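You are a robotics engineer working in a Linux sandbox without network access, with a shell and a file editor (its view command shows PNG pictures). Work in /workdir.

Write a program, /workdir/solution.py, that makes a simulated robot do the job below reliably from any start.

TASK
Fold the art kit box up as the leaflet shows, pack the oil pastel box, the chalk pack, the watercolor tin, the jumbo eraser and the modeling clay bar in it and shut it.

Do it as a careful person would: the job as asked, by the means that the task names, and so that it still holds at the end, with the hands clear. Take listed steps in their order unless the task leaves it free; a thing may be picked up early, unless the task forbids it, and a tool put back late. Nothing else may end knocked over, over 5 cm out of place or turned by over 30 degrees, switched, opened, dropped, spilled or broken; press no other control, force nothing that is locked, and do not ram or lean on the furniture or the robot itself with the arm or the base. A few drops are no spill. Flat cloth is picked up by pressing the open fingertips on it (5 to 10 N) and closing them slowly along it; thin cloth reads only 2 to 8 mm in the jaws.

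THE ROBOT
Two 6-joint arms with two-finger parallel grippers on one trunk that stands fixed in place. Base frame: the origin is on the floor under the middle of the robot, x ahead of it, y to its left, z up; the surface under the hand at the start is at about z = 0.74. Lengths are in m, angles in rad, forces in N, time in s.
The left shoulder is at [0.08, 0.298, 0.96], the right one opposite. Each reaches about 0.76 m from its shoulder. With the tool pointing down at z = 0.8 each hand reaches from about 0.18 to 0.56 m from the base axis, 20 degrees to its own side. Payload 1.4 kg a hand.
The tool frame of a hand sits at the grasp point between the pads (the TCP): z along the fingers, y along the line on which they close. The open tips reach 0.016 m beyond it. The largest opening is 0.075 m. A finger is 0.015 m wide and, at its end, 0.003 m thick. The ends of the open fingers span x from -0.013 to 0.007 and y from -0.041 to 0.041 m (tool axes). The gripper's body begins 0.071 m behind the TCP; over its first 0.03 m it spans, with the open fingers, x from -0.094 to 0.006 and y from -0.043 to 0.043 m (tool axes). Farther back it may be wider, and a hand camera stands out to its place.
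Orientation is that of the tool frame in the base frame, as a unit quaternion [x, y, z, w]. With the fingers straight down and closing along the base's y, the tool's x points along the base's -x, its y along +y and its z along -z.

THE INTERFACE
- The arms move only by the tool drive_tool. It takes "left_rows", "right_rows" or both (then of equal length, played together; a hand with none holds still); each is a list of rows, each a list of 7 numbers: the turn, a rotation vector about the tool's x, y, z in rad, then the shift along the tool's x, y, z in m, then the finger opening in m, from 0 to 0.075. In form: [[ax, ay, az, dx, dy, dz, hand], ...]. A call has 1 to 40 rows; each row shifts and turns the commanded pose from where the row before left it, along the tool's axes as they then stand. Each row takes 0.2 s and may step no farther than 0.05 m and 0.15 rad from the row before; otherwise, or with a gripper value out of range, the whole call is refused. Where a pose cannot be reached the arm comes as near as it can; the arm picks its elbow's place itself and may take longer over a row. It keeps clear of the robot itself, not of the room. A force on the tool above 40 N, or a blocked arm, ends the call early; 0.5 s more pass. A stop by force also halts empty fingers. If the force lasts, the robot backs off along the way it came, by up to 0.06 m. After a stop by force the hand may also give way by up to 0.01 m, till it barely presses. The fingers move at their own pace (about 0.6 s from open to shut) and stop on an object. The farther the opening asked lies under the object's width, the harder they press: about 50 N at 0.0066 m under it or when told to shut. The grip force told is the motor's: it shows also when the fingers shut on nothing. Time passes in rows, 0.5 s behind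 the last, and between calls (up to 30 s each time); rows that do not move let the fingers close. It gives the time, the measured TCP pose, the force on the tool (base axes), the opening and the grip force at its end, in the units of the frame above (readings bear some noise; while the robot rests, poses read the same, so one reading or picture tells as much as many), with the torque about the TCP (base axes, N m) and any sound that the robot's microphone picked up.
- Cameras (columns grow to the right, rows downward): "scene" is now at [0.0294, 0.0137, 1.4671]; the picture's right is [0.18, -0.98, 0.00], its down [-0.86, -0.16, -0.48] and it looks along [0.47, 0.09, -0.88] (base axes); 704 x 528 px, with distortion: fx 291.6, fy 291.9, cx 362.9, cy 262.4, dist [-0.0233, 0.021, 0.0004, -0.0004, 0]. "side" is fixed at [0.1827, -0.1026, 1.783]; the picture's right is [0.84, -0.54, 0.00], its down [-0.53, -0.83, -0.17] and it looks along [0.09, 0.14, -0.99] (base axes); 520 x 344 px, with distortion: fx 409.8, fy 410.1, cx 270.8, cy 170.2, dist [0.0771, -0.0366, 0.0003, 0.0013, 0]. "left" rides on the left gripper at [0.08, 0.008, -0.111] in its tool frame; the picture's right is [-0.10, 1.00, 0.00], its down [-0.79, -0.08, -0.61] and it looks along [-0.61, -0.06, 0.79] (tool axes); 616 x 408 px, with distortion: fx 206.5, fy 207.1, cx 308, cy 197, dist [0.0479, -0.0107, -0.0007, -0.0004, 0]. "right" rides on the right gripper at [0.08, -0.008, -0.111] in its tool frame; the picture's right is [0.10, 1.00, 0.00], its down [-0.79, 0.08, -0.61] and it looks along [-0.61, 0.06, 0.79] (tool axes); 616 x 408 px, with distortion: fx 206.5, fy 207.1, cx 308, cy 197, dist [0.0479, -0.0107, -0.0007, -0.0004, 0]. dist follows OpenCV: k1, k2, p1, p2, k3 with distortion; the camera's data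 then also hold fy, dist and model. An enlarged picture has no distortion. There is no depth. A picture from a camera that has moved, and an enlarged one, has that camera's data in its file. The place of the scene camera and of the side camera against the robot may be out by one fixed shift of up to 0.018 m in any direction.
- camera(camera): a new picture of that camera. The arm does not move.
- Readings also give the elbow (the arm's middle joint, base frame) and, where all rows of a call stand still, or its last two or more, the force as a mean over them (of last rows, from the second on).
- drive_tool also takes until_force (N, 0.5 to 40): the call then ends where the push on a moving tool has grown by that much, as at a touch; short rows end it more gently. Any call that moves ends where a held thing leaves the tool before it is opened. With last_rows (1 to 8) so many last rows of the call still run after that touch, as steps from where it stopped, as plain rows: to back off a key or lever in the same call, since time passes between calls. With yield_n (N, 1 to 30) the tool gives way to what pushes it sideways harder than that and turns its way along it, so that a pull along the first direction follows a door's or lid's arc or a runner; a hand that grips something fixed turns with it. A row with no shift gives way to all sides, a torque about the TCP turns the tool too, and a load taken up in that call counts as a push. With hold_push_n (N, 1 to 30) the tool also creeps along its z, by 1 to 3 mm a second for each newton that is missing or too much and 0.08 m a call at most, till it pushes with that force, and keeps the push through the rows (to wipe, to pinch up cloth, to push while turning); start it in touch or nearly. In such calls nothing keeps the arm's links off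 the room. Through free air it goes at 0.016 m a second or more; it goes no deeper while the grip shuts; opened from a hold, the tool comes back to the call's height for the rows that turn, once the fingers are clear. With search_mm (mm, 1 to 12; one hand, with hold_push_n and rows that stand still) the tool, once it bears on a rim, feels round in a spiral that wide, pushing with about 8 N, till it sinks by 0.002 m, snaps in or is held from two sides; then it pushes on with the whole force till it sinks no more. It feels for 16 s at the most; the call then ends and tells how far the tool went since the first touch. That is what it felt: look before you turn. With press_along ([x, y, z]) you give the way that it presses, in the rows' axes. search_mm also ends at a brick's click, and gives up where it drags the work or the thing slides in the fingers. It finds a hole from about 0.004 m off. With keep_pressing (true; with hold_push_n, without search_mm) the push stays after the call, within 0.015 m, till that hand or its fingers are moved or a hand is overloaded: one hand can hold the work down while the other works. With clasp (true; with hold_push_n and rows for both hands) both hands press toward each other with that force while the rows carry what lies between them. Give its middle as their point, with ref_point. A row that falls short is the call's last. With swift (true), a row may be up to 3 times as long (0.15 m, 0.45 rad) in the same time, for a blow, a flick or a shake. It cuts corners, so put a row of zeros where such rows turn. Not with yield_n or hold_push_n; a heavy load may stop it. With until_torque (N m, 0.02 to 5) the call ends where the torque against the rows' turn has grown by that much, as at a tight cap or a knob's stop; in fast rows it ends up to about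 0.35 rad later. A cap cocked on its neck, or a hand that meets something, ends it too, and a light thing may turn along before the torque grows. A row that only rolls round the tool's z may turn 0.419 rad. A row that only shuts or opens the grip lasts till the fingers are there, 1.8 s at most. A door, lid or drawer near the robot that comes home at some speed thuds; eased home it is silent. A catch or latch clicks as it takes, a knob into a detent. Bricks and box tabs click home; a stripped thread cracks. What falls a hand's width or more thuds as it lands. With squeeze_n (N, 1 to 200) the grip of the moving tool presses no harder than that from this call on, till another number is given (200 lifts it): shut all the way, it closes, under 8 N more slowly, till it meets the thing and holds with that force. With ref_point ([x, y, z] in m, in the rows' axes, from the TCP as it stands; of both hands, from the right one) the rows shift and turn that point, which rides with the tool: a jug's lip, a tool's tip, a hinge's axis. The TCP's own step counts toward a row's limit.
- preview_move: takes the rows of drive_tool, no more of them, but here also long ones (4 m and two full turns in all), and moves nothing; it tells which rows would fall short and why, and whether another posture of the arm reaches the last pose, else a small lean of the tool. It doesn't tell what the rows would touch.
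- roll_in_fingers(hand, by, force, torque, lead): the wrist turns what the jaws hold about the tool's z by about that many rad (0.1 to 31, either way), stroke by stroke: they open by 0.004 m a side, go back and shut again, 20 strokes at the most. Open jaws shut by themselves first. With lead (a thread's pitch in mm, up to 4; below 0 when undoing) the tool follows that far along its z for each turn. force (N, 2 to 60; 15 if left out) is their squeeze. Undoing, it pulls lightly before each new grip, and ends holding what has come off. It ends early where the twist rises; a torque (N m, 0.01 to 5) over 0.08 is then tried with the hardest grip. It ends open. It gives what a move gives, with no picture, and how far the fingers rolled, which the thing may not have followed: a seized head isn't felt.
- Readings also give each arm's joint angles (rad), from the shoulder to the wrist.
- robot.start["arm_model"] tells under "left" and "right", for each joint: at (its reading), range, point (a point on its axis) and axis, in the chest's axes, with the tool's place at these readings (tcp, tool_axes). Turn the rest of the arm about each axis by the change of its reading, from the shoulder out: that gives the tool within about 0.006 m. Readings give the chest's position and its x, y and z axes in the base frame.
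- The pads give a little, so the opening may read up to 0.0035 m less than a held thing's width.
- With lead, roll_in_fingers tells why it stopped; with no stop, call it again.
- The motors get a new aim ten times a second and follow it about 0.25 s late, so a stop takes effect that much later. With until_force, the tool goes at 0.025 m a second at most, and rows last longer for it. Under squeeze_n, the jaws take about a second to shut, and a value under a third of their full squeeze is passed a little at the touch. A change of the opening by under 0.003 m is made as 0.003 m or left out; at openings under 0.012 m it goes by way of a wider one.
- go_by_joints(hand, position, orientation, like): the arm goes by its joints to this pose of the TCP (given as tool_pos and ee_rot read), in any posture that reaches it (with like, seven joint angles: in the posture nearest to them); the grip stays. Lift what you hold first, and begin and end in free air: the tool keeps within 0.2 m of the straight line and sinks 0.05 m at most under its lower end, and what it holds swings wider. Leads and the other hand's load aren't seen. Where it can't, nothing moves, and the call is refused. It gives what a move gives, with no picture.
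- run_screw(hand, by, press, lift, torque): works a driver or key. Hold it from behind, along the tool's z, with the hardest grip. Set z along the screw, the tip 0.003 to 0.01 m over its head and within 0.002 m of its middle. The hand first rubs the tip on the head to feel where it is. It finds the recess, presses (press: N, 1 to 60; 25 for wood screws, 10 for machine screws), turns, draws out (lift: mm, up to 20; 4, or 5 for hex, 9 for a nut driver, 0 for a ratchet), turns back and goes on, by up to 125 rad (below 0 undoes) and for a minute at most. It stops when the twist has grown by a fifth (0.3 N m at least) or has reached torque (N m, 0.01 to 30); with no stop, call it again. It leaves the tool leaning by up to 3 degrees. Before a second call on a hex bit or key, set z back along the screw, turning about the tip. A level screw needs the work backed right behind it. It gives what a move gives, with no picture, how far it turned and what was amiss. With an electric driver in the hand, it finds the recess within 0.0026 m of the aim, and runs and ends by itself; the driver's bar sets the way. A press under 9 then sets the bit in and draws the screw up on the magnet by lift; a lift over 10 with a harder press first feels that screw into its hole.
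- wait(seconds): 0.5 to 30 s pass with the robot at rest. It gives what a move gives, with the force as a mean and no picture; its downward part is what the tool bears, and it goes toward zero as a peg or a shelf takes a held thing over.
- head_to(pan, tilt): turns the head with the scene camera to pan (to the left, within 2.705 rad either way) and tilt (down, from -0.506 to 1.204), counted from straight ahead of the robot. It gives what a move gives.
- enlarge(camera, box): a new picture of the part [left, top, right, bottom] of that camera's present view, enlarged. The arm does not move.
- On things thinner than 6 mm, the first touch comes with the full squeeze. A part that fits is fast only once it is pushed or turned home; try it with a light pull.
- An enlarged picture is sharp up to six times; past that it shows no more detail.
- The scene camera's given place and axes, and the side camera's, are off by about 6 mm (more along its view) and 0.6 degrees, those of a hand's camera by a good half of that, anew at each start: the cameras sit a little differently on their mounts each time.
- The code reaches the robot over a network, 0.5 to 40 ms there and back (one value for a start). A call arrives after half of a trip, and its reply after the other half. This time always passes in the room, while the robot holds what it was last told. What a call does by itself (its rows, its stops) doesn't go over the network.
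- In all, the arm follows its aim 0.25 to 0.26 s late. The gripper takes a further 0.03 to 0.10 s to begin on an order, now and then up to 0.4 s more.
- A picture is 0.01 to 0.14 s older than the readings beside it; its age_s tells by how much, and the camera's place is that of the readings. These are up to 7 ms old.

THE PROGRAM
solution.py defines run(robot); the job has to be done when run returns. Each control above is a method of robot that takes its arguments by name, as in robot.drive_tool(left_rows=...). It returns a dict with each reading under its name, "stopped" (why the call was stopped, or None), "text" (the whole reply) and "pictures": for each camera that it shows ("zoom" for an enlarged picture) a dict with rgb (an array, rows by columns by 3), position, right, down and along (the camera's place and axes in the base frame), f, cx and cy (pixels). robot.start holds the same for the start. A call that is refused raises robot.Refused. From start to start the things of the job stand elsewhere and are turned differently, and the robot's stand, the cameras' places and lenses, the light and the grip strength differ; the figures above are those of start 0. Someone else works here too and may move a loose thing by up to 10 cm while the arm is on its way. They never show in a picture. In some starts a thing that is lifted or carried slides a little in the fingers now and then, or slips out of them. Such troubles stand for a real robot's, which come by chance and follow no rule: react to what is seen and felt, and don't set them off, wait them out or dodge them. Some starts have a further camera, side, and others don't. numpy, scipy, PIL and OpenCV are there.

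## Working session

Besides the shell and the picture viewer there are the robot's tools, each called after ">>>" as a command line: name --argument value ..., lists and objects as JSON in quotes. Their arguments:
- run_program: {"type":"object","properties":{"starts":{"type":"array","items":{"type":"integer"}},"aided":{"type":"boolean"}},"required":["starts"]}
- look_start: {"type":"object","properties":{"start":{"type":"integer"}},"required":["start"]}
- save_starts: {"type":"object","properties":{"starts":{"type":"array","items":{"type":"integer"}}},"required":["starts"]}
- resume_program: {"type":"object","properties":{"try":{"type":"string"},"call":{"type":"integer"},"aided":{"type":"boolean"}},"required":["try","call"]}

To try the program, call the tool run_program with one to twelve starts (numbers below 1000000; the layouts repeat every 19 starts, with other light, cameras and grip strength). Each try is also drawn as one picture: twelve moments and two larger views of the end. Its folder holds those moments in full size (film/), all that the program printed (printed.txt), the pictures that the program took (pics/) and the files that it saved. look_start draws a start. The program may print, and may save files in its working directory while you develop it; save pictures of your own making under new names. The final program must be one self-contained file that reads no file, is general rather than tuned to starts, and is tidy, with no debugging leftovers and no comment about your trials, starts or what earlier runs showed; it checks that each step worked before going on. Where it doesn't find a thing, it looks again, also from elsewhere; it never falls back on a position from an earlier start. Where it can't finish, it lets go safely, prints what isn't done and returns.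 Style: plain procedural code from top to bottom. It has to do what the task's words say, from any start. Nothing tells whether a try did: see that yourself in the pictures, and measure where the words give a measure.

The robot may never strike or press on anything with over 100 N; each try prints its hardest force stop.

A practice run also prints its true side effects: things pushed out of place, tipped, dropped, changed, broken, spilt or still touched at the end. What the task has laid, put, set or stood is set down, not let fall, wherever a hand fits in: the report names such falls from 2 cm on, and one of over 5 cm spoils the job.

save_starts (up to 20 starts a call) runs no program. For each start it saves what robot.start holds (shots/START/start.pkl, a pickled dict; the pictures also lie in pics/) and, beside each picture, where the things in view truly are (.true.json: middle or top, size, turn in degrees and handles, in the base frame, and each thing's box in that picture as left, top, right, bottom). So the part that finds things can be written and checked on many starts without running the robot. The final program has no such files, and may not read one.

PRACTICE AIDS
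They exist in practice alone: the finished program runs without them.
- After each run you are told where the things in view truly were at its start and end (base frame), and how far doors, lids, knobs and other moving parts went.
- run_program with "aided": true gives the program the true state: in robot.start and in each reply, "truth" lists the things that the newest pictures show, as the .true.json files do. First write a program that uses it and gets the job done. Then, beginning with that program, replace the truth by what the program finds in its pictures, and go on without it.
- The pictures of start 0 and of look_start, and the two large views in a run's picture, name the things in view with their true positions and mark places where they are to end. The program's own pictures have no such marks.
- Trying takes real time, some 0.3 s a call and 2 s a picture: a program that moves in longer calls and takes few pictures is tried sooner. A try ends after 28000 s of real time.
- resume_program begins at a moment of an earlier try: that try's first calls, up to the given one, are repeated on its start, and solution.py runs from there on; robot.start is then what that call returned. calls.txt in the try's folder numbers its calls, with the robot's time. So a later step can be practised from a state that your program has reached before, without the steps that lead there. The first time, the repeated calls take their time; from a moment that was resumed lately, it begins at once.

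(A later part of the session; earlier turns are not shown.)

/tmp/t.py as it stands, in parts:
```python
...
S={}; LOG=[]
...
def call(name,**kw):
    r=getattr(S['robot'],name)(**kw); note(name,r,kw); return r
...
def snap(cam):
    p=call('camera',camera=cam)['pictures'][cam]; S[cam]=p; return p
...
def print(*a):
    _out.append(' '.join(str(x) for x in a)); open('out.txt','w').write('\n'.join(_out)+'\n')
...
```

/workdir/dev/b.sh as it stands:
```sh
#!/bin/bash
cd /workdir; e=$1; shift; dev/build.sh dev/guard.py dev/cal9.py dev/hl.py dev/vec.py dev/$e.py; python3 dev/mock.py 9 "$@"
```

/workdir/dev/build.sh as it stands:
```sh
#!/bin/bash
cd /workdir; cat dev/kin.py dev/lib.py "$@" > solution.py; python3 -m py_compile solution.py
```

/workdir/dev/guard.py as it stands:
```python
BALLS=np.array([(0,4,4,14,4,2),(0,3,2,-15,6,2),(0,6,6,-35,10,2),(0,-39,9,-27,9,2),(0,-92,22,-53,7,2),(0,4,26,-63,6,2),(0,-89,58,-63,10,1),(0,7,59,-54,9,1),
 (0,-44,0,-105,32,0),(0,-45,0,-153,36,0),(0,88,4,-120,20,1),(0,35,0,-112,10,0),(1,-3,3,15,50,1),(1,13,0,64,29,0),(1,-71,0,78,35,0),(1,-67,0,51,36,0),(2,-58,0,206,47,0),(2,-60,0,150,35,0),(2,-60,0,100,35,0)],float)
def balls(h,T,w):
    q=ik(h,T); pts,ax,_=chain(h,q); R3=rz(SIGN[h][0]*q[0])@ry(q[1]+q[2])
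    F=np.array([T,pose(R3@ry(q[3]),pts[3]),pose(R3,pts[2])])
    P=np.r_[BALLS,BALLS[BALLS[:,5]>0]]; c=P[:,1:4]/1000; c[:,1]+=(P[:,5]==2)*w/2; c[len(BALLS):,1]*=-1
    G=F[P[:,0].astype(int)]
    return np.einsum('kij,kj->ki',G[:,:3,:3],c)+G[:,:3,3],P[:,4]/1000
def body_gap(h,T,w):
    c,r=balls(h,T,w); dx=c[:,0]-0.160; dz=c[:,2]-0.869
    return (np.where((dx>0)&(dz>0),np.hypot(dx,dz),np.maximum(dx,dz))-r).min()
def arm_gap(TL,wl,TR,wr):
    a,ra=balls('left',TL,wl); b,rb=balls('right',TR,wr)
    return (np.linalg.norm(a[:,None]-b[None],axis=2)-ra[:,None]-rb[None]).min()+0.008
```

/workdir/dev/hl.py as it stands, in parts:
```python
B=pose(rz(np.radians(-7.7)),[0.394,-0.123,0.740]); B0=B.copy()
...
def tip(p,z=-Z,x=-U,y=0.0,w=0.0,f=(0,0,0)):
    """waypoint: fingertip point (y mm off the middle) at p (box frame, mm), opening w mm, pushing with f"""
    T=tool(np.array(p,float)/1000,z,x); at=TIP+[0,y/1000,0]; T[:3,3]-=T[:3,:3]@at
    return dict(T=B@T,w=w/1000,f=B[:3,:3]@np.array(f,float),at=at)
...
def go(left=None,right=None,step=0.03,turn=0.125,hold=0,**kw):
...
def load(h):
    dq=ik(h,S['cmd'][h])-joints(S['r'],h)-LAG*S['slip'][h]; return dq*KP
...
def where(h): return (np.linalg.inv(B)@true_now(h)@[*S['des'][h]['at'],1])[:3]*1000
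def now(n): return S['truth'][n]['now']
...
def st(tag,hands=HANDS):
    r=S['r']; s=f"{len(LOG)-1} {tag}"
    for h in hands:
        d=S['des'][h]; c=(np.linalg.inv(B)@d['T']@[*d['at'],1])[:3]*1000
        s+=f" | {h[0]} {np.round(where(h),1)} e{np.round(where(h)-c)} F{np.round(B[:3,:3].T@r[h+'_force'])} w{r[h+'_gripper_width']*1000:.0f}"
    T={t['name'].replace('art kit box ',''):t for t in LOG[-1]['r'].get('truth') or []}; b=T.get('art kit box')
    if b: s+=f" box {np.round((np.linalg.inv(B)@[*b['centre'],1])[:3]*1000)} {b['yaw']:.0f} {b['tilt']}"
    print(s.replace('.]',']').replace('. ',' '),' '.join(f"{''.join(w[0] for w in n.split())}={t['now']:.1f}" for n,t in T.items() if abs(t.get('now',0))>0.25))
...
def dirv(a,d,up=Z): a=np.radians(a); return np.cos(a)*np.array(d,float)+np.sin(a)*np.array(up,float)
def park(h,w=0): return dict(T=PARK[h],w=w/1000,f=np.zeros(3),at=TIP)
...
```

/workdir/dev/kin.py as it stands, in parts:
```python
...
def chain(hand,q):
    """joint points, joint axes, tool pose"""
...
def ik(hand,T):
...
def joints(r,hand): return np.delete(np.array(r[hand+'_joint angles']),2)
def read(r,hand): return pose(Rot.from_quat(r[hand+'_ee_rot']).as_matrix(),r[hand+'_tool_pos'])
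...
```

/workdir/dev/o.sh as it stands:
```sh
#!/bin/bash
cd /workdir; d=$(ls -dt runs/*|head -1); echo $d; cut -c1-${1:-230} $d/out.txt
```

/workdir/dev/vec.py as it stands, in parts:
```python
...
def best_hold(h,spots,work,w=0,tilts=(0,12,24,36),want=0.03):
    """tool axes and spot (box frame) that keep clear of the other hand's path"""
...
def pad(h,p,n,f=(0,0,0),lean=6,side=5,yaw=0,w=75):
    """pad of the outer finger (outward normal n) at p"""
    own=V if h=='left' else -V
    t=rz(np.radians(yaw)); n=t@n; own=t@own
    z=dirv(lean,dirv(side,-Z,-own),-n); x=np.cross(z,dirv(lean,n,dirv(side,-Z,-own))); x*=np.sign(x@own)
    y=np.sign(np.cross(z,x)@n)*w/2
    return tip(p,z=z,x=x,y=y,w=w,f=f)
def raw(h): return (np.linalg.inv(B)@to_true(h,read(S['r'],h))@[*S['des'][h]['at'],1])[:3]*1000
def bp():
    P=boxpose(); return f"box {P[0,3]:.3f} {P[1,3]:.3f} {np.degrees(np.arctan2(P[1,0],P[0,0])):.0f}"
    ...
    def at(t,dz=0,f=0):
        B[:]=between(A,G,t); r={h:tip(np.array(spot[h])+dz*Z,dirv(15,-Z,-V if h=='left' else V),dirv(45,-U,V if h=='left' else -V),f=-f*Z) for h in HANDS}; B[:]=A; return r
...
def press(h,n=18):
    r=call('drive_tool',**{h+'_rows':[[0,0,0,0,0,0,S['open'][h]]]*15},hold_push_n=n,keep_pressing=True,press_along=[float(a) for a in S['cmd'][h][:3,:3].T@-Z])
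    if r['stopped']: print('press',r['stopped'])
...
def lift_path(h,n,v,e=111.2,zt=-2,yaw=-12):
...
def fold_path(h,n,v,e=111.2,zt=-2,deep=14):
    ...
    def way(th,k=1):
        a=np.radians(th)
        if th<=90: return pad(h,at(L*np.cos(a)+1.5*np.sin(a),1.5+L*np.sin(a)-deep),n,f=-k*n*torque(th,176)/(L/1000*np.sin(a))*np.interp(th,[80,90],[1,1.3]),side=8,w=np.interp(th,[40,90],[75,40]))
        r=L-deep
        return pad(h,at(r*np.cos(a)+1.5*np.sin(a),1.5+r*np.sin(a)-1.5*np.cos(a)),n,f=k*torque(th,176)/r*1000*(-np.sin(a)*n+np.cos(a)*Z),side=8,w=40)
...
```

>>> run_program --starts '[9]' --aided true

```text
start 9: the program ran to its end; ended at 36 s after 48 calls; force stops 0; side effects: none; picture: runs/024_start9/film.png
truly, at the start (base frame, m): art kit box middle [0.394, -0.123, 0.741], turned 172.0 degrees; oil pastel box middle [0.494, 0.243, 0.754], turned -76.0 degrees; art kit box inside top [0.394, -0.125, 0.743], turned 172.0 degrees; chalk pack middle [0.416, 0.239, 0.755], turned -80.0 degrees; watercolor tin middle [0.347, 0.213, 0.753], turned -76.0 degrees; jumbo eraser middle [0.281, 0.212, 0.754], turned -80.0 degrees; modeling clay bar middle [0.227, 0.188, 0.755], turned -76.0 degrees; art kit box right side middle [0.257, -0.105, 0.741], turned to 0.0 degrees (shut 90.0, open 0.0); art kit box right front ear middle [0.273, 0.012, 0.741], turned to -0.0 degrees (shut 90.0, open 0.0); art kit box front wall middle [0.41, -0.006, 0.741], turned to -0.0 degrees (shut 90.0, open 0.0); art kit box wall top middle [0.414, 0.024, 0.741], turned to -0.0 degrees (shut 90.0, open 0.0); supplies mat middle [0.366, 0.223, 0.742], turned -78.0 degrees; art kit box right back ear middle [0.242, -0.221, 0.741], turned to 0.0 degrees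 (shut 90.0, open 0.0); art kit box inner wall middle [0.418, 0.053, 0.741], turned to -0.0 degrees (shut 90.0, open 0.0); art kit box back wall middle [0.378, -0.24, 0.741], turned to -0.0 degrees (shut 90.0, open 0.0); art kit box left front ear middle [0.546, -0.025, 0.741], turned to -0.0 degrees (shut 90.0, open 0.0)
truly, at the end (base frame, m): art kit box middle [0.392, -0.125, 0.741], turned 171.0 degrees; oil pastel box middle [0.494, 0.243, 0.754], turned -76.0 degrees; art kit box inside top [0.392, -0.127, 0.743], turned 171.0 degrees; chalk pack middle [0.416, 0.239, 0.755], turned -80.0 degrees; watercolor tin middle [0.347, 0.213, 0.753], turned -76.0 degrees; jumbo eraser middle [0.281, 0.212, 0.754], turned -80.0 degrees; modeling clay bar middle [0.227, 0.188, 0.755], turned -76.0 degrees; art kit box left back ear middle [0.51, -0.263, 0.742], turned to 0.0 degrees (shut 90.0, open 0.0); art kit box right side middle [0.256, -0.104, 0.742], turned to 0.0 degrees (shut 90.0, open 0.0); art kit box left side middle [0.529, -0.147, 0.742], turned to 0.0 degrees (shut 90.0, open 0.0); art kit box front wall middle [0.41, -0.008, 0.742], turned to 0.0 degrees (shut 90.0, open 0.0); art kit box right front ear middle [0.274, 0.012, 0.742], turned to 0.0 degrees (shut 90.0, open 0.0); art kit box back wall middle [0.374, -0.242, 0.742], turned to 0.0 degrees (shut 90.0, open 0.0); art kit box wall top middle [0.415, 0.021, 0.742], turned to -0.0 degrees (shut 90.0, open 0.0); art kit box right back ear middle [0.237, -0.22, 0.742], turned to 0.0 degrees (shut 90.0, open 0.0); art kit box inner wall middle [0.42, 0.05, 0.742], turned to -0.0 degrees (shut 90.0, open 0.0)
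truly, parts that move: art kit box right side turns from 90 (shut) to 0 (open) degrees: 0 at the start, 0 to 0 on the way, 0 at the end; art kit box right front ear turns from 90 (shut) to 0 (open) degrees: -0 at the start, -0 to -0 on the way, 0 at the end; art kit box front wall turns from 90 (shut) to 0 (open) degrees: -0 at the start, -0 to -0 on the way, 0 at the end; art kit box wall top turns from 90 (shut) to 0 (open) degrees: -0 at the start, -0 to -0 on the way, -0 at the end; art kit box right back ear turns from 90 (shut) to 0 (open) degrees: 0 at the start, 0 to 0 on the way, 0 at the end; art kit box inner wall turns from 90 (shut) to 0 (open) degrees: -0 at the start, -0 to -0 on the way, -0 at the end; art kit box back wall turns from 90 (shut) to 0 (open) degrees: -0 at the start, -0 to -0 on the way, 0 at the end; art kit box left front ear turns from 90 (shut) to 0 (open) degrees: -0 at the start, -0 to -0 on the way, -0 at the end
```

```bash
cd /workdir; dev/o.sh
```

```text
runs/024_start9
hold left (-60, 20, 3) tilt 0 [-0.  0. -1.] [0.77 0.64 0.  ] gap 0.04 margin 0.38
8 hold | l [-60.1  21.9   2.1] e[-0  2 -1] F[-7  6 17] w0 | r [170.1 -65.3  -3.9] e[-2 -0  0] F[-5 -1  3] w75 box [-0  0  1] 172 0 
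9 push | l [-60.2  21.7   2 ] e[-0  2 -1] F[-7  8 19] w0 | r [167.5 -64.9  -2 ] e[4 0 2] F[11  2  3] w75 box [-0  0  1] 172 0 
10 edge 15 | r [166  -64.6   0.1] e[  4   0 -10] F[11  1 -3] w75 box [-0  0  1] 172 0 ls=3.0
11 edge 30 | r [163.2 -68    8.1] e[  6  -3 -15] F[17  2 -4] w75 box [-1 -1  1] 172 0 ls=11.4
12 edge 45 | r [ 99.5 -69.1   9.3] e[-49  -4 -25] F[ 9  2 -3] w75 box [-2 -2  1] 171 0 
14 off | r [170.7 -65.6   0.1] e[-1 -1 -2] F[5 3 0] w75 box [-2 -2  1] 171 0 
15 30 | r [129.4 -67.8   0.9] e[-28  -3 -10] F[ 9  2 -1] w75 box [-2 -2  1] 171 0 
16 way 45 | r [117.6 -69.9  10.2] e[-32  -5 -12] F[ 5  1 -1] w71 box [-2 -2  1] 171 0 
17 way 60 | r [108.4 -70   18.9] e[-30  -5 -11] F[10  3 -1] w61 box [-2 -2  1] 171 0 
18 way 75 | r [ 98  -68.7  24.6] e[-28  -4 -11] F[ 6  1 -2] w50 box [-2 -2  1] 171 0 
19 way 90 | r [ 73.3 -68.9  25.6] e[-39  -4 -11] F[ 7  3 -3] w39 box [-2 -2  1] 171 0 
21 way 105 | r [ 52.2 -71.3  21.1] e[-50  -6 -15] F[ 6  1 -1] w39 box [-2 -2  1] 171 0 
22 way 120 | r [ 39.3 -73.1  12.5] e[-54  -8 -20] F[ 7  2 -3] w39 box [-2 -2  1] 171 0 
23 way 135 | r [ 32.9 -73.7   4.2] e[-52  -9 -23] F[ 3  1 -1] w39 box [-2 -2  1] 171 0 
24 way 150 | r [ 32.8 -73.9   1.7] e[-46  -9 -17] F[ 2 -1  4] w39 box [-2 -2  1] 171 0 
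26 up | l [-61.2  20.6   2.1] e[-1  1 -1] F[-7  5 19] w0 | r [123.9 -65.2  73.6] e[-2 -0 -3] F[ 2  1 -2] w44 box [-2 -2  1] 171 0 
unpress [-64.7  26.5   8.7]
28 end | l [-59.7  21   72.9] e[ 0  1 -0] F[-2  1 -2] w0 | r [124.1 -65.3  73.6] e[-2 -0 -3] F[ 1  0 -2] w44 box [-2 -2  1] 171 0 
```

```bash
cd /workdir; cat > dev/tq.py <<'EOF'
import sys,pickle; sys.path.insert(0,'/workdir/dev')
from kin import *
np.set_printoptions(precision=2,suppress=True,linewidth=200)
KP=np.array([80,80,80,15,12,12.])
log=pickle.load(open(sys.argv[1]+'/log.pkl','rb')); h=sys.argv[2]; prev=None
for i in range(int(sys.argv[3]),int(sys.argv[4])+1):
    e=log[i]; r=e['r']
    if e['name']!='drive_tool': continue
    q=joints(r,h); qc=ik(h,e['cmd'][h]); pts,ax,T=chain(h,q); p=T[:3,3]
    tau=-(np.cross(ax,p-pts)@np.array(r[h+'_force'])+ax@np.array(r[h+'_moment']))
    print(i,'dq',np.degrees(qc-q),'kp*dq',KP*(qc-q),'tau',tau,'moved',np.degrees(q-prev) if prev is not None else '')
    prev=q
EOF
python3 dev/tq.py runs/024_start9 right 5 24
```

```text
5 dq [ 0.33  0.53  0.37 -0.63  0.43  0.39] kp*dq [ 0.46  0.74  0.51 -0.17  0.09  0.08] tau [ 0.22 -0.77 -2.   -1.88 -0.03 -0.32] moved 
7 dq [ 0.27  1.62  0.62 -0.53 -0.07  0.34] kp*dq [ 0.38  2.26  0.86 -0.14 -0.01  0.07] tau [ 0.16  0.05 -1.98 -2.28 -0.21 -0.33] moved [ 0.06  0.11  0.4  -0.8   0.23  0.06]
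8 dq [ 0.16  1.62  0.73 -0.53 -0.18  0.22] kp*dq [ 0.22  2.26  1.02 -0.14 -0.04  0.05] tau [-0.21  0.57 -0.71 -1.13  0.02 -0.16] moved [ 0.11  0.   -0.11  0.    0.11  0.11]
9 dq [ 0.98  1.16  2.02  6.58 -2.4   1.78] kp*dq [ 1.36  1.63  2.82  1.72 -0.5   0.37] tau [ 0.62  4.36  5.01  3.29 -0.55  0.71] moved [ 0.29 -2.29  4.7  -2.58 -0.11  0.52]
10 dq [ 1.07 -0.61  1.41  9.03 -2.13  1.78] kp*dq [ 1.5  -0.85  1.97  2.36 -0.45  0.37] tau [ 1.33  1.04  3.07  2.88 -0.49  0.56] moved [ 0.   -0.74  0.4   0.29 -0.11  0.11]
11 dq [ 1.31 -0.72  1.27 10.   -2.96  2.03] kp*dq [ 1.82 -1.    1.78  2.62 -0.62  0.43] tau [ 1.9   1.22  4.34  4.03 -0.63  0.74] moved [ 0.   -2.01  2.12 -0.23  0.63  0.  ]
12 dq [-0.07 -1.25  0.26  1.03 -0.72  0.87] kp*dq [-0.1  -1.75  0.36  0.27 -0.15  0.18] tau [ 0.42  0.64  2.52  2.36 -0.27  0.44] moved [ 1.72 -2.06  4.35  7.73 -2.41  1.49]
14 dq [-0.39  1.02 -0.18  0.09  0.29 -0.5 ] kp*dq [-0.54  1.42 -0.26  0.02  0.06 -0.1 ] tau [-0.68  1.31  1.92  1.37  0.25  0.15] moved [ -2.29   5.67  -9.85  -3.61   2.18 -14.61]
15 dq [ 0.06 -0.68  0.24  1.45 -0.64  0.49] kp*dq [ 0.09 -0.95  0.33  0.38 -0.13  0.1 ] tau [ 0.32  1.23  2.76  2.31 -0.22  0.46] moved [ 1.32 -3.78  7.56  1.72 -0.8   1.49]
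16 dq [ 0.22 -0.99  0.07  0.25 -0.23  0.41] kp*dq [ 0.31 -1.39  0.1   0.07 -0.05  0.09] tau [ 0.23  0.48  1.59  1.43 -0.13  0.29] moved [ 0.06 -2.29  2.29  0.8  -0.29  0.23]
17 dq [ 0.23 -1.09  0.08  0.08 -0.26  0.19] kp*dq [ 0.33 -1.53  0.11  0.02 -0.06  0.04] tau [ 0.36  1.19  2.96  2.37 -0.17  0.41] moved [ 0.23 -1.89  1.83 -0.23  0.    0.46]
18 dq [ 0.31 -1.32  0.51 -0.32 -0.19  0.46] kp*dq [ 0.43 -1.84  0.71 -0.08 -0.04  0.1 ] tau [ 0.34  0.21  1.48  1.4  -0.2   0.28] moved [ 0.29 -1.83  2.41 -0.8  -0.23  0.11]
19 dq [ 0.11 -1.14  0.37  0.04 -0.35  0.05] kp*dq [ 0.16 -1.59  0.52  0.01 -0.07  0.01] tau [-0.02  0.2   1.97  1.91 -0.02  0.34] moved [ 0.8  -1.89  3.9  -0.11 -0.57  1.2 ]
21 dq [ 0.07 -0.89 -0.   -0.18 -0.32 -0.09] kp*dq [ 0.1  -1.24 -0.   -0.05 -0.07 -0.02] tau [ 0.39  0.61  1.98  1.59 -0.26  0.34] moved [ 0.63 -1.6   4.87 -1.15 -0.63  0.8 ]
22 dq [ 0.09 -0.84 -0.22  0.17 -0.46  0.15] kp*dq [ 0.13 -1.18 -0.3   0.04 -0.1   0.03] tau [ 0.27  0.36  2.1   1.84 -0.21  0.33] moved [ 0.46 -0.97  4.3  -2.75 -0.17  0.23]
23 dq [ 0.17 -0.87  0.21 -0.1  -0.51  0.14] kp*dq [ 0.24 -1.21  0.29 -0.03 -0.11  0.03] tau [ 0.06  0.25  1.01  0.79 -0.07  0.18] moved [ 0.29 -0.4   3.04 -2.86  0.    0.29]
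24 dq [ 0.37 -0.17  1.21 -1.85 -0.37  0.07] kp*dq [ 0.52 -0.24  1.69 -0.48 -0.08  0.01] tau [ 0.67  1.88  1.37  0.2  -0.37  0.06] moved [ 0.   -0.63  1.6  -2.01  0.11  0.11]
```

```bash
cd /workdir; cat > dev/e11.py <<'EOF'
def main():
    call('head_to',pan=-0.2,tilt=1.15)
    go(park('left',0),park('right',0))
    h='right'
    for p,z,x in (([-20,-180,3],-Z,-U),([20,-180,3],dirv(30,-Z,U),-U),([0,-140,3],dirv(25,-Z,V),-U),([0,-140,3],dirv(25,-Z,dirv(45,V,U)),dirv(50,-U,-V))):
        P=lambda d: tip(np.array(p)+d,z,x)
        go(right=[P(60*Z),P(10*Z)]); go(right=P(-2*Z),step=0.003)
        for d in [(0,0,-12),(0,0,-24),(0,0,-36),(-15,0,-36),(-30,0,-36),(0,0,-36),(20,0,-36),(0,0,-36),(0,20,-36),(0,0,-36),(0,-20,-36),(0,0,-36),(0,0,-24),(0,0,-12)]:
            r=go(right=P(np.array(d,float)),step=0.008)
            if r['stopped']: break
        go(right=P(60*Z))
EOF
dev/b.sh e11
```

```text
hold left (-60, 20, 3) tilt 0 [-0.  0. -1.] [0.77 0.64 0.  ] gap 0.04 margin 0.38
8 hold | l [-63.5  22.4  -5.9] e[-3  2 -9] F[-1  1  0] w0 | r [161.4 -66.7 -21.2] e[-10  -2 -17] F[0 1 1] w75 box [-0  0  1] 172 0 
mock ok 70 calls 80 s
```

>>> run_program --starts '[9]'

```text
start 9: the program ran to its end; ended at 58 s after 93 calls; force stops 2, the hardest at 46 N; side effects: none; picture: runs/025_start9/film.png
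truly, at the start (base frame, m): art kit box middle [0.394, -0.123, 0.741], turned 172.0 degrees; oil pastel box middle [0.494, 0.243, 0.754], turned -76.0 degrees; art kit box inside top [0.394, -0.125, 0.743], turned 172.0 degrees; chalk pack middle [0.416, 0.239, 0.755], turned -80.0 degrees; watercolor tin middle [0.347, 0.213, 0.753], turned -76.0 degrees; jumbo eraser middle [0.281, 0.212, 0.754], turned -80.0 degrees; modeling clay bar middle [0.227, 0.188, 0.755], turned -76.0 degrees; art kit box right side middle [0.257, -0.105, 0.741], turned to 0.0 degrees (shut 90.0, open 0.0); art kit box right front ear middle [0.273, 0.012, 0.741], turned to -0.0 degrees (shut 90.0, open 0.0); art kit box front wall middle [0.41, -0.006, 0.741], turned to -0.0 degrees (shut 90.0, open 0.0); art kit box wall top middle [0.414, 0.024, 0.741], turned to -0.0 degrees (shut 90.0, open 0.0); supplies mat middle [0.366, 0.223, 0.742], turned -78.0 degrees; art kit box right back ear middle [0.242, -0.221, 0.741], turned to 0.0 degrees (shut 90.0, open 0.0); art kit box inner wall middle [0.418, 0.053, 0.741], turned to -0.0 degrees (shut 90.0, open 0.0); art kit box back wall middle [0.378, -0.24, 0.741], turned to -0.0 degrees (shut 90.0, open 0.0); art kit box left front ear middle [0.546, -0.025, 0.741], turned to -0.0 degrees (shut 90.0, open 0.0)
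truly, at the end (base frame, m): art kit box middle [0.41, -0.108, 0.742], turned 173.0 degrees; oil pastel box middle [0.494, 0.243, 0.754], turned -76.0 degrees; art kit box inside top [0.41, -0.109, 0.743], turned 173.0 degrees; chalk pack middle [0.416, 0.239, 0.755], turned -80.0 degrees; watercolor tin middle [0.347, 0.213, 0.753], turned -76.0 degrees; jumbo eraser middle [0.281, 0.212, 0.754], turned -80.0 degrees; modeling clay bar middle [0.227, 0.188, 0.755], turned -76.0 degrees; art kit box back wall middle [0.396, -0.225, 0.742], turned to -0.1 degrees (shut 90.0, open 0.0); art kit box lid middle [0.382, -0.337, 0.741], turned to 0.0 degrees (shut 90.0, open 0.0); art kit box right back ear middle [0.259, -0.208, 0.742], turned to 0.1 degrees (shut 90.0, open 0.0); art kit box right lid wing middle [0.255, -0.325, 0.742], turned to 0.6 degrees (shut 90.0, open 0.0); art kit box left lid wing middle [0.509, -0.356, 0.742], turned to 0.2 degrees (shut 90.0, open 0.0); art kit box left back ear middle [0.533, -0.241, 0.742], turned to 0.1 degrees (shut 90.0, open 0.0); art kit box lid flap middle [0.369, -0.445, 0.742], turned to 0.0 degrees (shut 90.0, open 0.0); art kit box right side middle [0.273, -0.091, 0.742], turned to 0.1 degrees (shut 90.0, open 0.0); art kit box left side middle [0.547, -0.124, 0.742], turned to 0.0 degrees (shut 90.0, open 0.0)
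truly, parts that move: art kit box right side turns from 90 (shut) to 0 (open) degrees: 0 at the start, 0 to 0.1 on the way, 0.1 at the end; art kit box right front ear turns from 90 (shut) to 0 (open) degrees: -0 at the start, -0 to -0 on the way, -0 at the end; art kit box front wall turns from 90 (shut) to 0 (open) degrees: -0 at the start, -0 to -0 on the way, -0 at the end; art kit box wall top turns from 90 (shut) to 0 (open) degrees: -0 at the start, -0 to -0 on the way, -0 at the end; art kit box right back ear turns from 90 (shut) to 0 (open) degrees: 0 at the start, 0 to 0.1 on the way, 0.1 at the end; art kit box inner wall turns from 90 (shut) to 0 (open) degrees: -0 at the start, -0 to -0 on the way, -0 at the end; art kit box back wall turns from 90 (shut) to 0 (open) degrees: -0 at the start, -0.1 to -0 on the way, -0.1 at the end; art kit box left front ear turns from 90 (shut) to 0 (open) degrees: -0 at the start, -0 to -0 on the way, -0 at the end
```

```bash
cd /workdir; cat > dev/kp.py <<'EOF'
import sys,pickle; sys.path.insert(0,'/workdir/dev')
from kin import *
np.set_printoptions(precision=2,suppress=True,linewidth=200)
log=pickle.load(open(sys.argv[1]+'/log.pkl','rb')); h='right'; prev=None
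for i,e in enumerate(log):
    r=e['r']
    if e['name']!='drive_tool': continue
    q=joints(r,h); qc=ik(h,e['cmd'][h]); pts,ax,T=chain(h,q); p=(read(r,h)@[0,0,0.016,1])[:3]
    if r['stopped']: print(i,'STOP',r['stopped'][:80],len(e['kw']['right_rows']))
    elif p[2]<0.775: print(i,(p*1000).round(1),'dq',np.degrees(qc-q)[:5],'mv',np.degrees(q-prev)[:5].round(1),r[h+'_force'],'Jz',np.cross(ax,p-pts)[1:5,2])
    prev=q
EOF
python3 dev/kp.py runs/025_start9
```

```text
3 [ 347.8 -299.1  752.1] dq [0.39 0.59 0.06 0.26 0.24] mv [ 44.3  14.3  30.2 -44.9  -0.4] [-1.5, 0.5, 2.1] Jz [-0.27 -0.13  0.05 -0.01]
4 [ 346.3 -298.3  742.9] dq [ 0.28  1.19 -0.04 -0.4   0.13] mv [ 0.1  1.3  0.6 -1.7  0.1] [0.2, -0.5, 4.1] Jz [-0.27 -0.12  0.05 -0.01]
5 [ 346.3 -298.3  742.5] dq [ 0.28  2.79  0.27 -2.3   0.13] mv [ 0.   0.1  0.  -0.1  0. ] [-1.6, -1.3, 12.0] Jz [-0.27 -0.12  0.05 -0.01]
6 [ 346.4 -298.4  741.8] dq [ 0.28  4.51  0.8  -4.77  0.13] mv [ 0.   0.3 -0.3  0.2  0. ] [-3.2, -1.1, 19.2] Jz [-0.27 -0.12  0.05 -0.01]
7 [ 346.3 -298.4  741.4] dq [ 0.28  6.35  1.2  -7.4   0.13] mv [ 0.   0.3 -0.3  0.4  0. ] [-2.9, -1.9, 29.6] Jz [-0.27 -0.12  0.05 -0.01]
8 [ 345.9 -298.3  741.9] dq [ 0.6   4.44  3.05 -6.87  0.13] mv [ 0.  -1.6  2.3 -2.7  0. ] [2.0, -2.1, 23.7] Jz [-0.27 -0.13  0.05 -0.01]
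9 [ 343.  -298.4  741. ] dq [ 0.72  4.76  3.29 -5.21 -0.05] mv [ 0.2 -2.2  3.8 -3.8  0.2] [1.5, -1.4, 27.3] Jz [-0.26 -0.13  0.03 -0.01]
10 [ 346.6 -300.   741.7] dq [ 0.04  5.37  1.59 -8.22  0.35] mv [-0.6  4.8 -7.6  8.2 -0.4] [-2.9, 0.6, 25.1] Jz [-0.27 -0.12  0.06 -0.01]
11 [ 347.1 -300.1  742.7] dq [ -0.24   4.83   0.94 -10.64   0.64] mv [-0.1  3.2 -5.   5.4 -0.3] [-4.2, 2.0, 23.0] Jz [-0.27 -0.1   0.08 -0.01]
12 [ 346.7 -298.3  742.3] dq [ 0.45  4.06  2.41 -8.61  0.64] mv [ 0.3 -3.5  5.3 -5.9  0. ] [1.2, -2.5, 23.4] Jz [-0.27 -0.12  0.06 -0.01]
13 [ 346.3 -297.1  741.7] dq [ 1.47  5.54  1.15 -8.24 -3.37] mv [ 2.3  0.5 -0.7  1.   4. ] [-2.5, -4.8, 26.2] Jz [-0.27 -0.11  0.06 -0.  ]
14 [ 346.7 -300.2  741.9] dq [-0.36  4.46  1.83 -7.98 -0.28] mv [-2.2 -0.9  1.3 -1.6 -3.1] [1.0, 0.0, 21.9] Jz [-0.27 -0.12  0.06 -0.01]
15 [ 346.7 -301.4  742.2] dq [-1.26  4.34  1.94 -7.78  3.96] mv [-2.5 -0.1  0.4 -0.5 -4.2] [1.5, 4.7, 21.6] Jz [-0.27 -0.12  0.05 -0.02]
16 [ 346.4 -298.3  741.9] dq [ 0.45  5.78  1.14 -7.59  0.64] mv [ 2.3  0.4 -0.8  1.   3.3] [-3.2, -2.3, 27.0] Jz [-0.27 -0.12  0.06 -0.01]
17 [ 346.9 -298.4  742.7] dq [ 0.39  2.11  1.07 -5.47  0.47] mv [ 0.1 -0.1 -0.1  0.1  0.2] [-0.7, -1.0, 12.6] Jz [-0.27 -0.12  0.06 -0.01]
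18 [ 347.  -297.9  743.3] dq [ 0.39  0.16  0.83 -3.29  0.47] mv [ 0.  -0.1  0.   0.1  0. ] [3.6, -1.3, 3.3] Jz [-0.27 -0.12  0.06 -0.01]
20 [ 386.9 -305.2  748.9] dq [ 0.2   0.69  0.17 -0.31  0.21] mv [  1.6  -4.6  28.2 -53.2   4.9] [-0.4, -2.1, 3.2] Jz [-0.31 -0.22 -0.08  0.  ]
21 [ 387.8 -305.2  742.3] dq [ 0.2   1.93  0.33 -1.59  0.21] mv [ 0.   1.6  0.3 -2.   0. ] [-2.6, -1.1, 8.2] Jz [-0.31 -0.21 -0.08  0.  ]
22 [ 397.7 -305.3  741.7] dq [-0.03  3.41  0.47 -0.67 -0.08] mv [ 0.2  1.   0.1 -3.6  0.3] [-5.9, -1.3, 16.5] Jz [-0.32 -0.22 -0.09  0.01]
23 STOP stopped in row 2 (right hand): the force on the tool passed its limit at 40 N (t 2
25 [ 374.7 -262.5  754.7] dq [-0.45  0.82  0.29 -0.14 -0.56] mv [ -7.8  27.8 -25.4  27.5 -29. ] [-2.3, 1.3, 2.2] Jz [-0.29 -0.13  0.05 -0.08]
26 [ 374.6 -262.3  745.5] dq [-0.33  1.25  0.3  -0.68 -0.33] mv [-0.1  1.5  0.3 -1.7 -0.2] [-0.3, -0.7, 3.1] Jz [-0.29 -0.12  0.05 -0.08]
27 [ 374.4 -261.2  744.9] dq [-0.16  2.5   0.44 -2.25  0.59] mv [-0.2  0.4  0.  -0.2 -0.9] [-4.1, -0.5, 9.7] Jz [-0.29 -0.12  0.05 -0.08]
28 [ 374.3 -260.7  744.8] dq [ 0.47  4.03  0.68 -4.46  1.79] mv [-0.6  0.5 -0.2  0.1 -1.2] [-5.2, -3.2, 18.4] Jz [-0.28 -0.12  0.05 -0.09]
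29 [ 374.6 -261.   744.1] dq [ 1.16  5.15  1.02 -7.29  3.05] mv [-0.7  1.  -0.8  0.8 -1.3] [-5.4, -6.9, 24.3] Jz [-0.28 -0.11  0.06 -0.09]
30 [ 374.5 -260.5  744.3] dq [ 1.24  3.69  2.63 -5.84  3.17] mv [ 0.  -2.   3.1 -3.8 -0.1] [0.7, -7.2, 20.4] Jz [-0.28 -0.12  0.05 -0.09]
31 [ 373.4 -260.7  744.1] dq [ 1.45  4.19  2.8  -3.43  3.17] mv [-0.1 -2.3  4.  -4.8  0. ] [1.7, -8.0, 21.8] Jz [-0.28 -0.13  0.03 -0.09]
32 [ 374.8 -260.6  744. ] dq [ 1.27  4.52  1.12 -7.3   3.17] mv [ 0.   4.9 -7.9  9.5  0. ] [-5.6, -5.4, 21.0] Jz [-0.28 -0.11  0.06 -0.09]
33 [ 375.8 -260.7  745. ] dq [  1.24   3.94   0.42 -10.22   3.28] mv [ 0.   3.2 -5.3  6.2 -0.1] [-7.0, -4.8, 19.5] Jz [-0.28 -0.1   0.07 -0.09]
34 [ 374.9 -260.3  744.5] dq [ 1.35  3.15  1.99 -7.97  3.28] mv [ 0.  -3.4  5.5 -6.4  0. ] [0.0, -7.2, 19.1] Jz [-0.28 -0.11  0.06 -0.09]
35 [ 380.5 -241.9  744.3] dq [ 2.01  3.46  1.65 -7.01  3.56] mv [ 3.2 -0.5  0.7 -2.7  0. ] [0.7, -8.9, 19.1] Jz [-0.29 -0.12  0.05 -0.09]
36 [ 381.2 -245.3  744.4] dq [-0.28  3.69  0.72 -4.78  5.86] mv [-1.6  1.  -0.5  0.4 -2.6] [-1.7, 1.0, 15.8] Jz [-0.29 -0.12  0.05 -0.1 ]
37 [ 380.8 -247.6  744.4] dq [-1.52  3.34  0.32 -2.99  9.85] mv [-2.   1.2 -0.3  0.1 -3.8] [-1.0, 6.4, 12.8] Jz [-0.29 -0.11  0.06 -0.11]
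38 [ 380.7 -244.4  744.5] dq [ 0.88  2.64  1.13 -4.65  7.58] mv [ 1.5 -1.2  1.  -1.1  2.1] [0.7, -4.9, 15.8] Jz [-0.29 -0.11  0.05 -0.1 ]
39 [ 380.6 -244.3  745.1] dq [ 0.48  0.94  1.19 -1.95  6.49] mv [ 0.4 -0.4  0.   0.2  1.1] [2.8, -1.4, 6.4] Jz [-0.29 -0.12  0.05 -0.1 ]
40 [ 379.7 -246.9  745.6] dq [-0.09 -0.3   0.8  -0.37  4.2 ] mv [ 0.6 -0.8  0.1  0.5  2.3] [4.1, 0.3, 0.7] Jz [-0.29 -0.12  0.05 -0.09]
42 [ 372.9 -263.2  749.6] dq [ 0.46  0.58 -0.11  0.18  0.45] mv [ 10.6  -9.   27.6 -39.3  12.7] [-2.0, 0.0, 1.7] Jz [-0.29 -0.2  -0.05 -0.02]
43 [ 372.7 -262.5  742.9] dq [ 0.23  1.78  0.25 -1.31  0.45] mv [ 0.2  1.4  0.2 -1.6  0. ] [-2.5, -1.2, 9.4] Jz [-0.29 -0.2  -0.05 -0.02]
44 [ 372.9 -262.7  742.2] dq [ 0.23  3.78  0.57 -3.68  0.34] mv [ 0.   0.2  0.  -0.2  0.1] [-7.5, -2.2, 22.6] Jz [-0.29 -0.2  -0.05 -0.02]
45 [ 370.7 -262.8  738.7] dq [ 0.23  5.97  0.83 -6.57  0.34] mv [ 0.   0.6  0.  -0.1  0. ] [-13.0, -3.9, 36.2] Jz [-0.29 -0.19 -0.05 -0.02]
46 STOP stopped in row 2 (right hand): the force on the tool passed its limit at 46 N (t 2
```

```bash
cd /workdir; cat > dev/kpfit.py <<'EOF'
import sys,pickle,glob; sys.path.insert(0,'/workdir/dev')
from kin import *
from scipy.optimize import least_squares
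np.set_printoptions(precision=2,suppress=True,linewidth=200)
D=[]
for f in sorted(glob.glob('runs/02[2-5]_start9')):
    log=pickle.load(open(f+'/log.pkl','rb')); h='right'; prev=None
    for i,e in enumerate(log):
        r=e['r']
        if 'right_force' not in r: continue
        q=joints(r,h)
        if e['name']=='drive_tool' and not r['stopped'] and 'right_rows' in e['kw'] and prev is not None:
            qc=ik(h,e['cmd'][h]); pts,ax,T=chain(h,q); w=r['right_gripper_width']
            p=(T@[0.001,w/2*np.sign(T[0,1]),0.016,1])[:3]
            D.append(dict(f=f[5:8],i=i,dq=qc-q,mv=q-prev,J=np.cross(ax,p-pts),F=np.array(r[h+'_force']),M=np.array(r[h+'_moment']),p=p,ax=ax,tcp=T[:3,3],pts=pts))
        prev=q
use=[d for d in D if d['f']=='025' and d['p'][2]<0.75 and (abs(d['mv'][1:4])>0.004).all() and abs(d['mv']).max()<0.2 and d['F'][2]>10]+[d for d in D if d['f']=='024' and d['i'] in (9,10,11)]
LAG=np.radians([0.32,0.8,0.55,0.45,0.45,0.42])
def res(x,show=False):
    KP=np.array([80,80,x[0],x[1],x[2],x[2]]); out=[]
    for d in use:
        s=np.where(abs(d['mv'])>0.003,np.sign(d['mv']),0); tau=KP*(d['dq']-LAG*s); tau=tau-x[3]*s*abs(tau)
        W=1/(KP*LAG*np.where(s==0,1,0.25)); f=np.linalg.lstsq(d['J']*W[:,None],tau*W,rcond=None)[0]; r=(d['J']@f-tau)*W; out+=list(r)
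        if show: print(d['f'],d['i'],'f',-f,'read',d['F'],'res',r)
    return np.array(out)
s=least_squares(res,[80,12,12,0.0]); print(s.x,s.cost); res(s.x,True)
for k4 in (8,10,12,15):
    t=least_squares(lambda x:res([80,k4,x[0],x[1]]),[12,0]); print(k4,t.x,t.cost)
EOF
python3 dev/kpfit.py
```

```text
[94.89  9.18 11.68  0.01] 111.43279674614458
025 7 f [ 0.68 -1.35 26.46] read [-2.9 -1.9 29.6] res [ 0.   -1.81  2.17 -0.2  -0.18 -0.69]
025 8 f [ 0.98 -1.65 27.75] read [ 2.  -2.1 23.7] res [-0.81  0.69 -0.8   0.07 -0.63 -1.39]
025 9 f [ 1.19 -2.05 29.49] read [ 1.5 -1.4 27.3] res [ 0.22  0.46 -0.6   0.05 -0.05 -1.8 ]
025 10 f [ 0.54 -0.71 25.55] read [-2.9  0.6 25.1] res [-2.69  2.02 -1.89  0.12 -1.61 -2.86]
025 11 f [-0.38 -0.1  22.38] read [-4.2  2.  23. ] res [ 0.81  1.17 -1.38  0.1  -0.35 -1.57]
025 12 f [ 0.55 -1.12 24.79] read [ 1.2 -2.5 23.4] res [ 1.3  -0.52  0.41 -0.07 -0.66 -2.22]
025 13 f [ 0.37 -4.42 24.24] read [-2.5 -4.8 26.2] res [-2.92 -0.17  0.2  -0.01 -0.81  0.49]
025 14 f [ 0.49 -0.77 23.69] read [ 1.   0.  21.9] res [ 2.53 -3.64  4.   -0.36  0.83  0.05]
025 16 f [ 0.4  -1.26 24.45] read [-3.2 -2.3 27. ] res [ 1.65 -1.03  0.95 -0.11  0.04 -1.87]
025 29 f [-1.46 -7.25 21.05] read [-5.4 -6.9 24.3] res [ 1.16 -0.41 -1.65  0.18  0.39 -0.95]
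025 30 f [-0.67 -8.49 22.43] read [ 0.7 -7.2 20.4] res [ 2.02  0.63 -1.8   0.19  0.54 -0.98]
025 31 f [-0.11 -8.81 23.76] read [ 1.7 -8.  21.8] res [ 1.61 -0.24 -0.49  0.06  1.45  0.77]
025 32 f [-1.41 -7.16 20.23] read [-5.6 -5.4 21. ] res [ 0.92  1.91 -2.85  0.28  0.44  0.3 ]
025 33 f [-2.55 -5.68 18.11] read [-7.  -4.8 19.5] res [-0.11  1.66 -1.98  0.18 -0.01  0.14]
025 34 f [-1.26 -7.1  20.07] read [ 0.  -7.2 19.1] res [ 0.66  0.3  -0.7   0.07  0.26  0.01]
025 35 f [-1.25 -7.59 19.57] read [ 0.7 -8.9 19.1] res [ 0.13 -1.48  1.69 -0.18 -0.99 -1.13]
025 36 f [-0.48 -0.62 14.49] read [-1.7  1.  15.8] res [ 0.98  0.39 -2.69  0.31  1.44  3.9 ]
025 38 f [ 0.35 -1.7  15.98] read [ 0.7 -4.9 15.8] res [-1.88 -0.42  4.94 -0.56 -1.09 -1.12]
024 9 f [ 4.68 -1.02  3.84] read [11.7  0.8  3.3] res [-0.06  0.01  0.01  0.33  0.18 -1.82]
024 10 f [ 5.6  -1.42 -1.73] read [11.3 -0.6 -2.8] res [-0.72  0.12 -0.28  0.06 -0.34 -0.97]
024 11 f [ 7.15 -2.55 -3.08] read [16.9 -0.7 -4.1] res [ 0.01 -0.76  1.21 -0.05  0.01 -0.83]
8 [10.55  0.01] 160.10064117470927
10 [11.47 -0.  ] 129.8344594231631
12 [12.38 -0.01] 130.34439980861825
15 [13.69 -0.02] 184.99945497678314
```

```bash
cd /workdir; sed -i 's/KP=np.array(\[80,80,80,15,12,12.\])/KP=np.array([80,80,80,10,10.5,10.])/' dev/hl.py; cat >> dev/vec.py <<'EOF'
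def felt(h):
    """force that the tip exerts (box frame), from the joints' deflection"""
    q=joints(S['r'],h); prev=[e for e in LOG[:-1] if 'left_tool_pos' in e['r']][-1]['r']; mv=q-joints(prev,h)
    s=np.where(abs(mv)>0.003,np.sign(mv),0); tau=KP*(ik(h,S['cmd'][h])-q-LAG*s); pts,ax,T=chain(h,q)
    J=np.cross(ax,(T@[*S['des'][h]['at'],1])[:3]-pts); Wt=1/(KP*LAG*np.where(s==0,1,0.25))
    return B[:3,:3].T@np.linalg.lstsq(J*Wt[:,None],tau*Wt,rcond=None)[0]
EOF
cat > dev/e10.py <<'EOF'
def main():
    call('head_to',pan=-0.2,tilt=1.15)
    go(park('left',0),park('right',75)); snap('side')
    v=-65; n=U; h='right'; zt=-3
    land,push,edge=lift_path(h,n,v,zt=zt); at,way=fold_path(h,n,v,zt=zt)
    H=best_hold('left',[(u,v,3) for u in (-60,-30,0) for v in (-20,20,40)],push+[edge(45)]+[way(t) for t in (30,60,90,120,150,160)])
    go(H(60),pad('right',[160,v-20,70],U,side=15))
    go(H(8),land[0]); snap('right')
    go(H(0),land[1],step=0.002); press('left',26); st('hold')
    R=lambda p,f=(0,0,0): pad(h,p,n,f=f,side=8,yaw=-12)
    go(right=[R(at(L+3,-1),-2*Z),R(at(L,-1),-2*Z-8*n)]); st('push'); print(felt(h))
    for z in (3,8,13,18,23,28,34,40,46,52,58,64):
        th=np.radians(now('left side'))
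        go(right=R(at(L*np.cos(th),z),-8*n)); f=felt(h); p=raw(h); th=now('left side')
        print(z,p.round(1),f.round(1),th,'M',round(((p[0]-111.2)*f[2]-(p[2]-zt-1.5)*f[0])/1000,3),bp())
        if p[0]<125: break
    snap('right'); go(right=R(at(L+10,60))); st('end')
EOF
dev/b.sh e10 | grep -v '^[0-9]'
```

```text
hold left (-60, 20, 3) tilt 0 [-0.  0. -1.] [0.77 0.64 0.  ] gap 0.04 margin 0.38
mock ok 12 calls 18 s
```

>>> run_program --starts '[9]' --aided true

```text
start 9: the program ran to its end; ended at 24 s after 31 calls; force stops 0; side effects: art box is still touched; picture: runs/026_start9/film.png
truly, at the start (base frame, m): art kit box middle [0.394, -0.123, 0.741], turned 172.0 degrees; oil pastel box middle [0.494, 0.243, 0.754], turned -76.0 degrees; art kit box inside top [0.394, -0.125, 0.743], turned 172.0 degrees; chalk pack middle [0.416, 0.239, 0.755], turned -80.0 degrees; watercolor tin middle [0.347, 0.213, 0.753], turned -76.0 degrees; jumbo eraser middle [0.281, 0.212, 0.754], turned -80.0 degrees; modeling clay bar middle [0.227, 0.188, 0.755], turned -76.0 degrees; art kit box right side middle [0.257, -0.105, 0.741], turned to 0.0 degrees (shut 90.0, open 0.0); art kit box right front ear middle [0.273, 0.012, 0.741], turned to -0.0 degrees (shut 90.0, open 0.0); art kit box front wall middle [0.41, -0.006, 0.741], turned to -0.0 degrees (shut 90.0, open 0.0); art kit box wall top middle [0.414, 0.024, 0.741], turned to -0.0 degrees (shut 90.0, open 0.0); supplies mat middle [0.366, 0.223, 0.742], turned -78.0 degrees; art kit box right back ear middle [0.242, -0.221, 0.741], turned to 0.0 degrees (shut 90.0, open 0.0); art kit box inner wall middle [0.418, 0.053, 0.741], turned to -0.0 degrees (shut 90.0, open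 0.0); art kit box back wall middle [0.378, -0.24, 0.741], turned to -0.0 degrees (shut 90.0, open 0.0); art kit box left front ear middle [0.546, -0.025, 0.741], turned to -0.0 degrees (shut 90.0, open 0.0)
truly, at the end (base frame, m): art kit box middle [0.393, -0.124, 0.741], turned 172.0 degrees; oil pastel box middle [0.494, 0.243, 0.754], turned -76.0 degrees; art kit box inside top [0.393, -0.126, 0.743], turned 172.0 degrees; chalk pack middle [0.416, 0.239, 0.755], turned -80.0 degrees; watercolor tin middle [0.347, 0.213, 0.753], turned -76.0 degrees; jumbo eraser middle [0.281, 0.212, 0.754], turned -80.0 degrees; modeling clay bar middle [0.227, 0.188, 0.755], turned -76.0 degrees; art kit box right side middle [0.257, -0.104, 0.741], turned to 0.0 degrees (shut 90.0, open 0.0); art kit box left back ear middle [0.513, -0.26, 0.744], turned to 0.0 degrees (shut 90.0, open 0.0); art kit box left side middle [0.53, -0.144, 0.744], turned to 4.8 degrees (shut 90.0, open 0.0); art kit box front wall middle [0.41, -0.007, 0.742], turned to 0.0 degrees (shut 90.0, open 0.0); art kit box right front ear middle [0.273, 0.012, 0.742], turned to 0.0 degrees (shut 90.0, open 0.0); art kit box wall top middle [0.414, 0.023, 0.742], turned to -0.0 degrees (shut 90.0, open 0.0); art kit box back wall middle [0.377, -0.241, 0.741], turned to 0.0 degrees (shut 90.0, open 0.0); art kit box right back ear middle [0.24, -0.221, 0.741], turned to 0.0 degrees (shut 90.0, open 0.0); art kit box inner wall middle [0.418, 0.052, 0.742], turned to -0.0 degrees (shut 90.0, open 0.0)
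truly, parts that move: art kit box right side turns from 90 (shut) to 0 (open) degrees: 0 at the start, 0 to 0 on the way, 0 at the end; art kit box right front ear turns from 90 (shut) to 0 (open) degrees: -0 at the start, -0 to -0 on the way, 0 at the end; art kit box front wall turns from 90 (shut) to 0 (open) degrees: -0 at the start, -0 to -0 on the way, 0 at the end; art kit box wall top turns from 90 (shut) to 0 (open) degrees: -0 at the start, -0 to -0 on the way, -0 at the end; art kit box right back ear turns from 90 (shut) to 0 (open) degrees: 0 at the start, 0 to 0 on the way, 0 at the end; art kit box inner wall turns from 90 (shut) to 0 (open) degrees: -0 at the start, -0 to -0 on the way, -0 at the end; art kit box back wall turns from 90 (shut) to 0 (open) degrees: -0 at the start, -0 to -0 on the way, 0 at the end; art kit box left front ear turns from 90 (shut) to 0 (open) degrees: -0 at the start, -0 to -0 on the way, -0 at the end
```

```bash
cd /workdir; dev/o.sh
```

```text
runs/026_start9
hold left (-60, 20, 3) tilt 0 [-0.  0. -1.] [0.77 0.64 0.  ] gap 0.04 margin 0.38
8 hold | l [-59.8  20.7   1.1] e[ 0  1 -2] F[-9  7 24] w0 | r [170  -65.6  -3.9] e[-2 -1  0] F[-6 -2  3] w75 box [-0  0  1] 172 0 
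9 push | l [-59.9  20.7   1.2] e[ 0  1 -2] F[-9  7 25] w0 | r [165.7 -65.9  -2.2] e[ 2 -1  2] F[9 0 3] w75 box [-0  0  1] 172 0 
[-8.2036  0.0738 -2.1868]
3 [160.1 -66.1  -3.2] [-8.5  0.4  3.6] 0.7 M 0.16 box 0.394 -0.123 -8
8 [160.4 -66.4  -0.2] [-8.6  0.2  2. ] 3.6 M 0.112 box 0.394 -0.123 -8
13 [160.2 -66.2   3.5] [-8.7  0.1  1.8] 7.6 M 0.134 box 0.394 -0.123 -8
18 [159.7 -66.7   5.9] [-8.8  0.2  2.7] 10.4 M 0.198 box 0.394 -0.123 -8
23 [158.9 -67.    9.6] [-8.9  0.3  3.5] 14.1 M 0.264 box 0.394 -0.123 -8
28 [156.9 -67.8  13.7] [-8.6  0.5  3. ] 19.2 M 0.266 box 0.393 -0.124 -8
34 [102.  -73.9  21.9] [-1.6 -0.1  1. ] 4.8 M 0.029 box 0.393 -0.124 -8
18 end | l [-60.2  20.2   1.1] e[-0  0 -2] F[-9  7 25] w0 | r [172.2 -67.2  59.3] e[-2 -2  2] F[-2  2  0] w75 box [-1 -1  1] 172 0 ls=4.8
```

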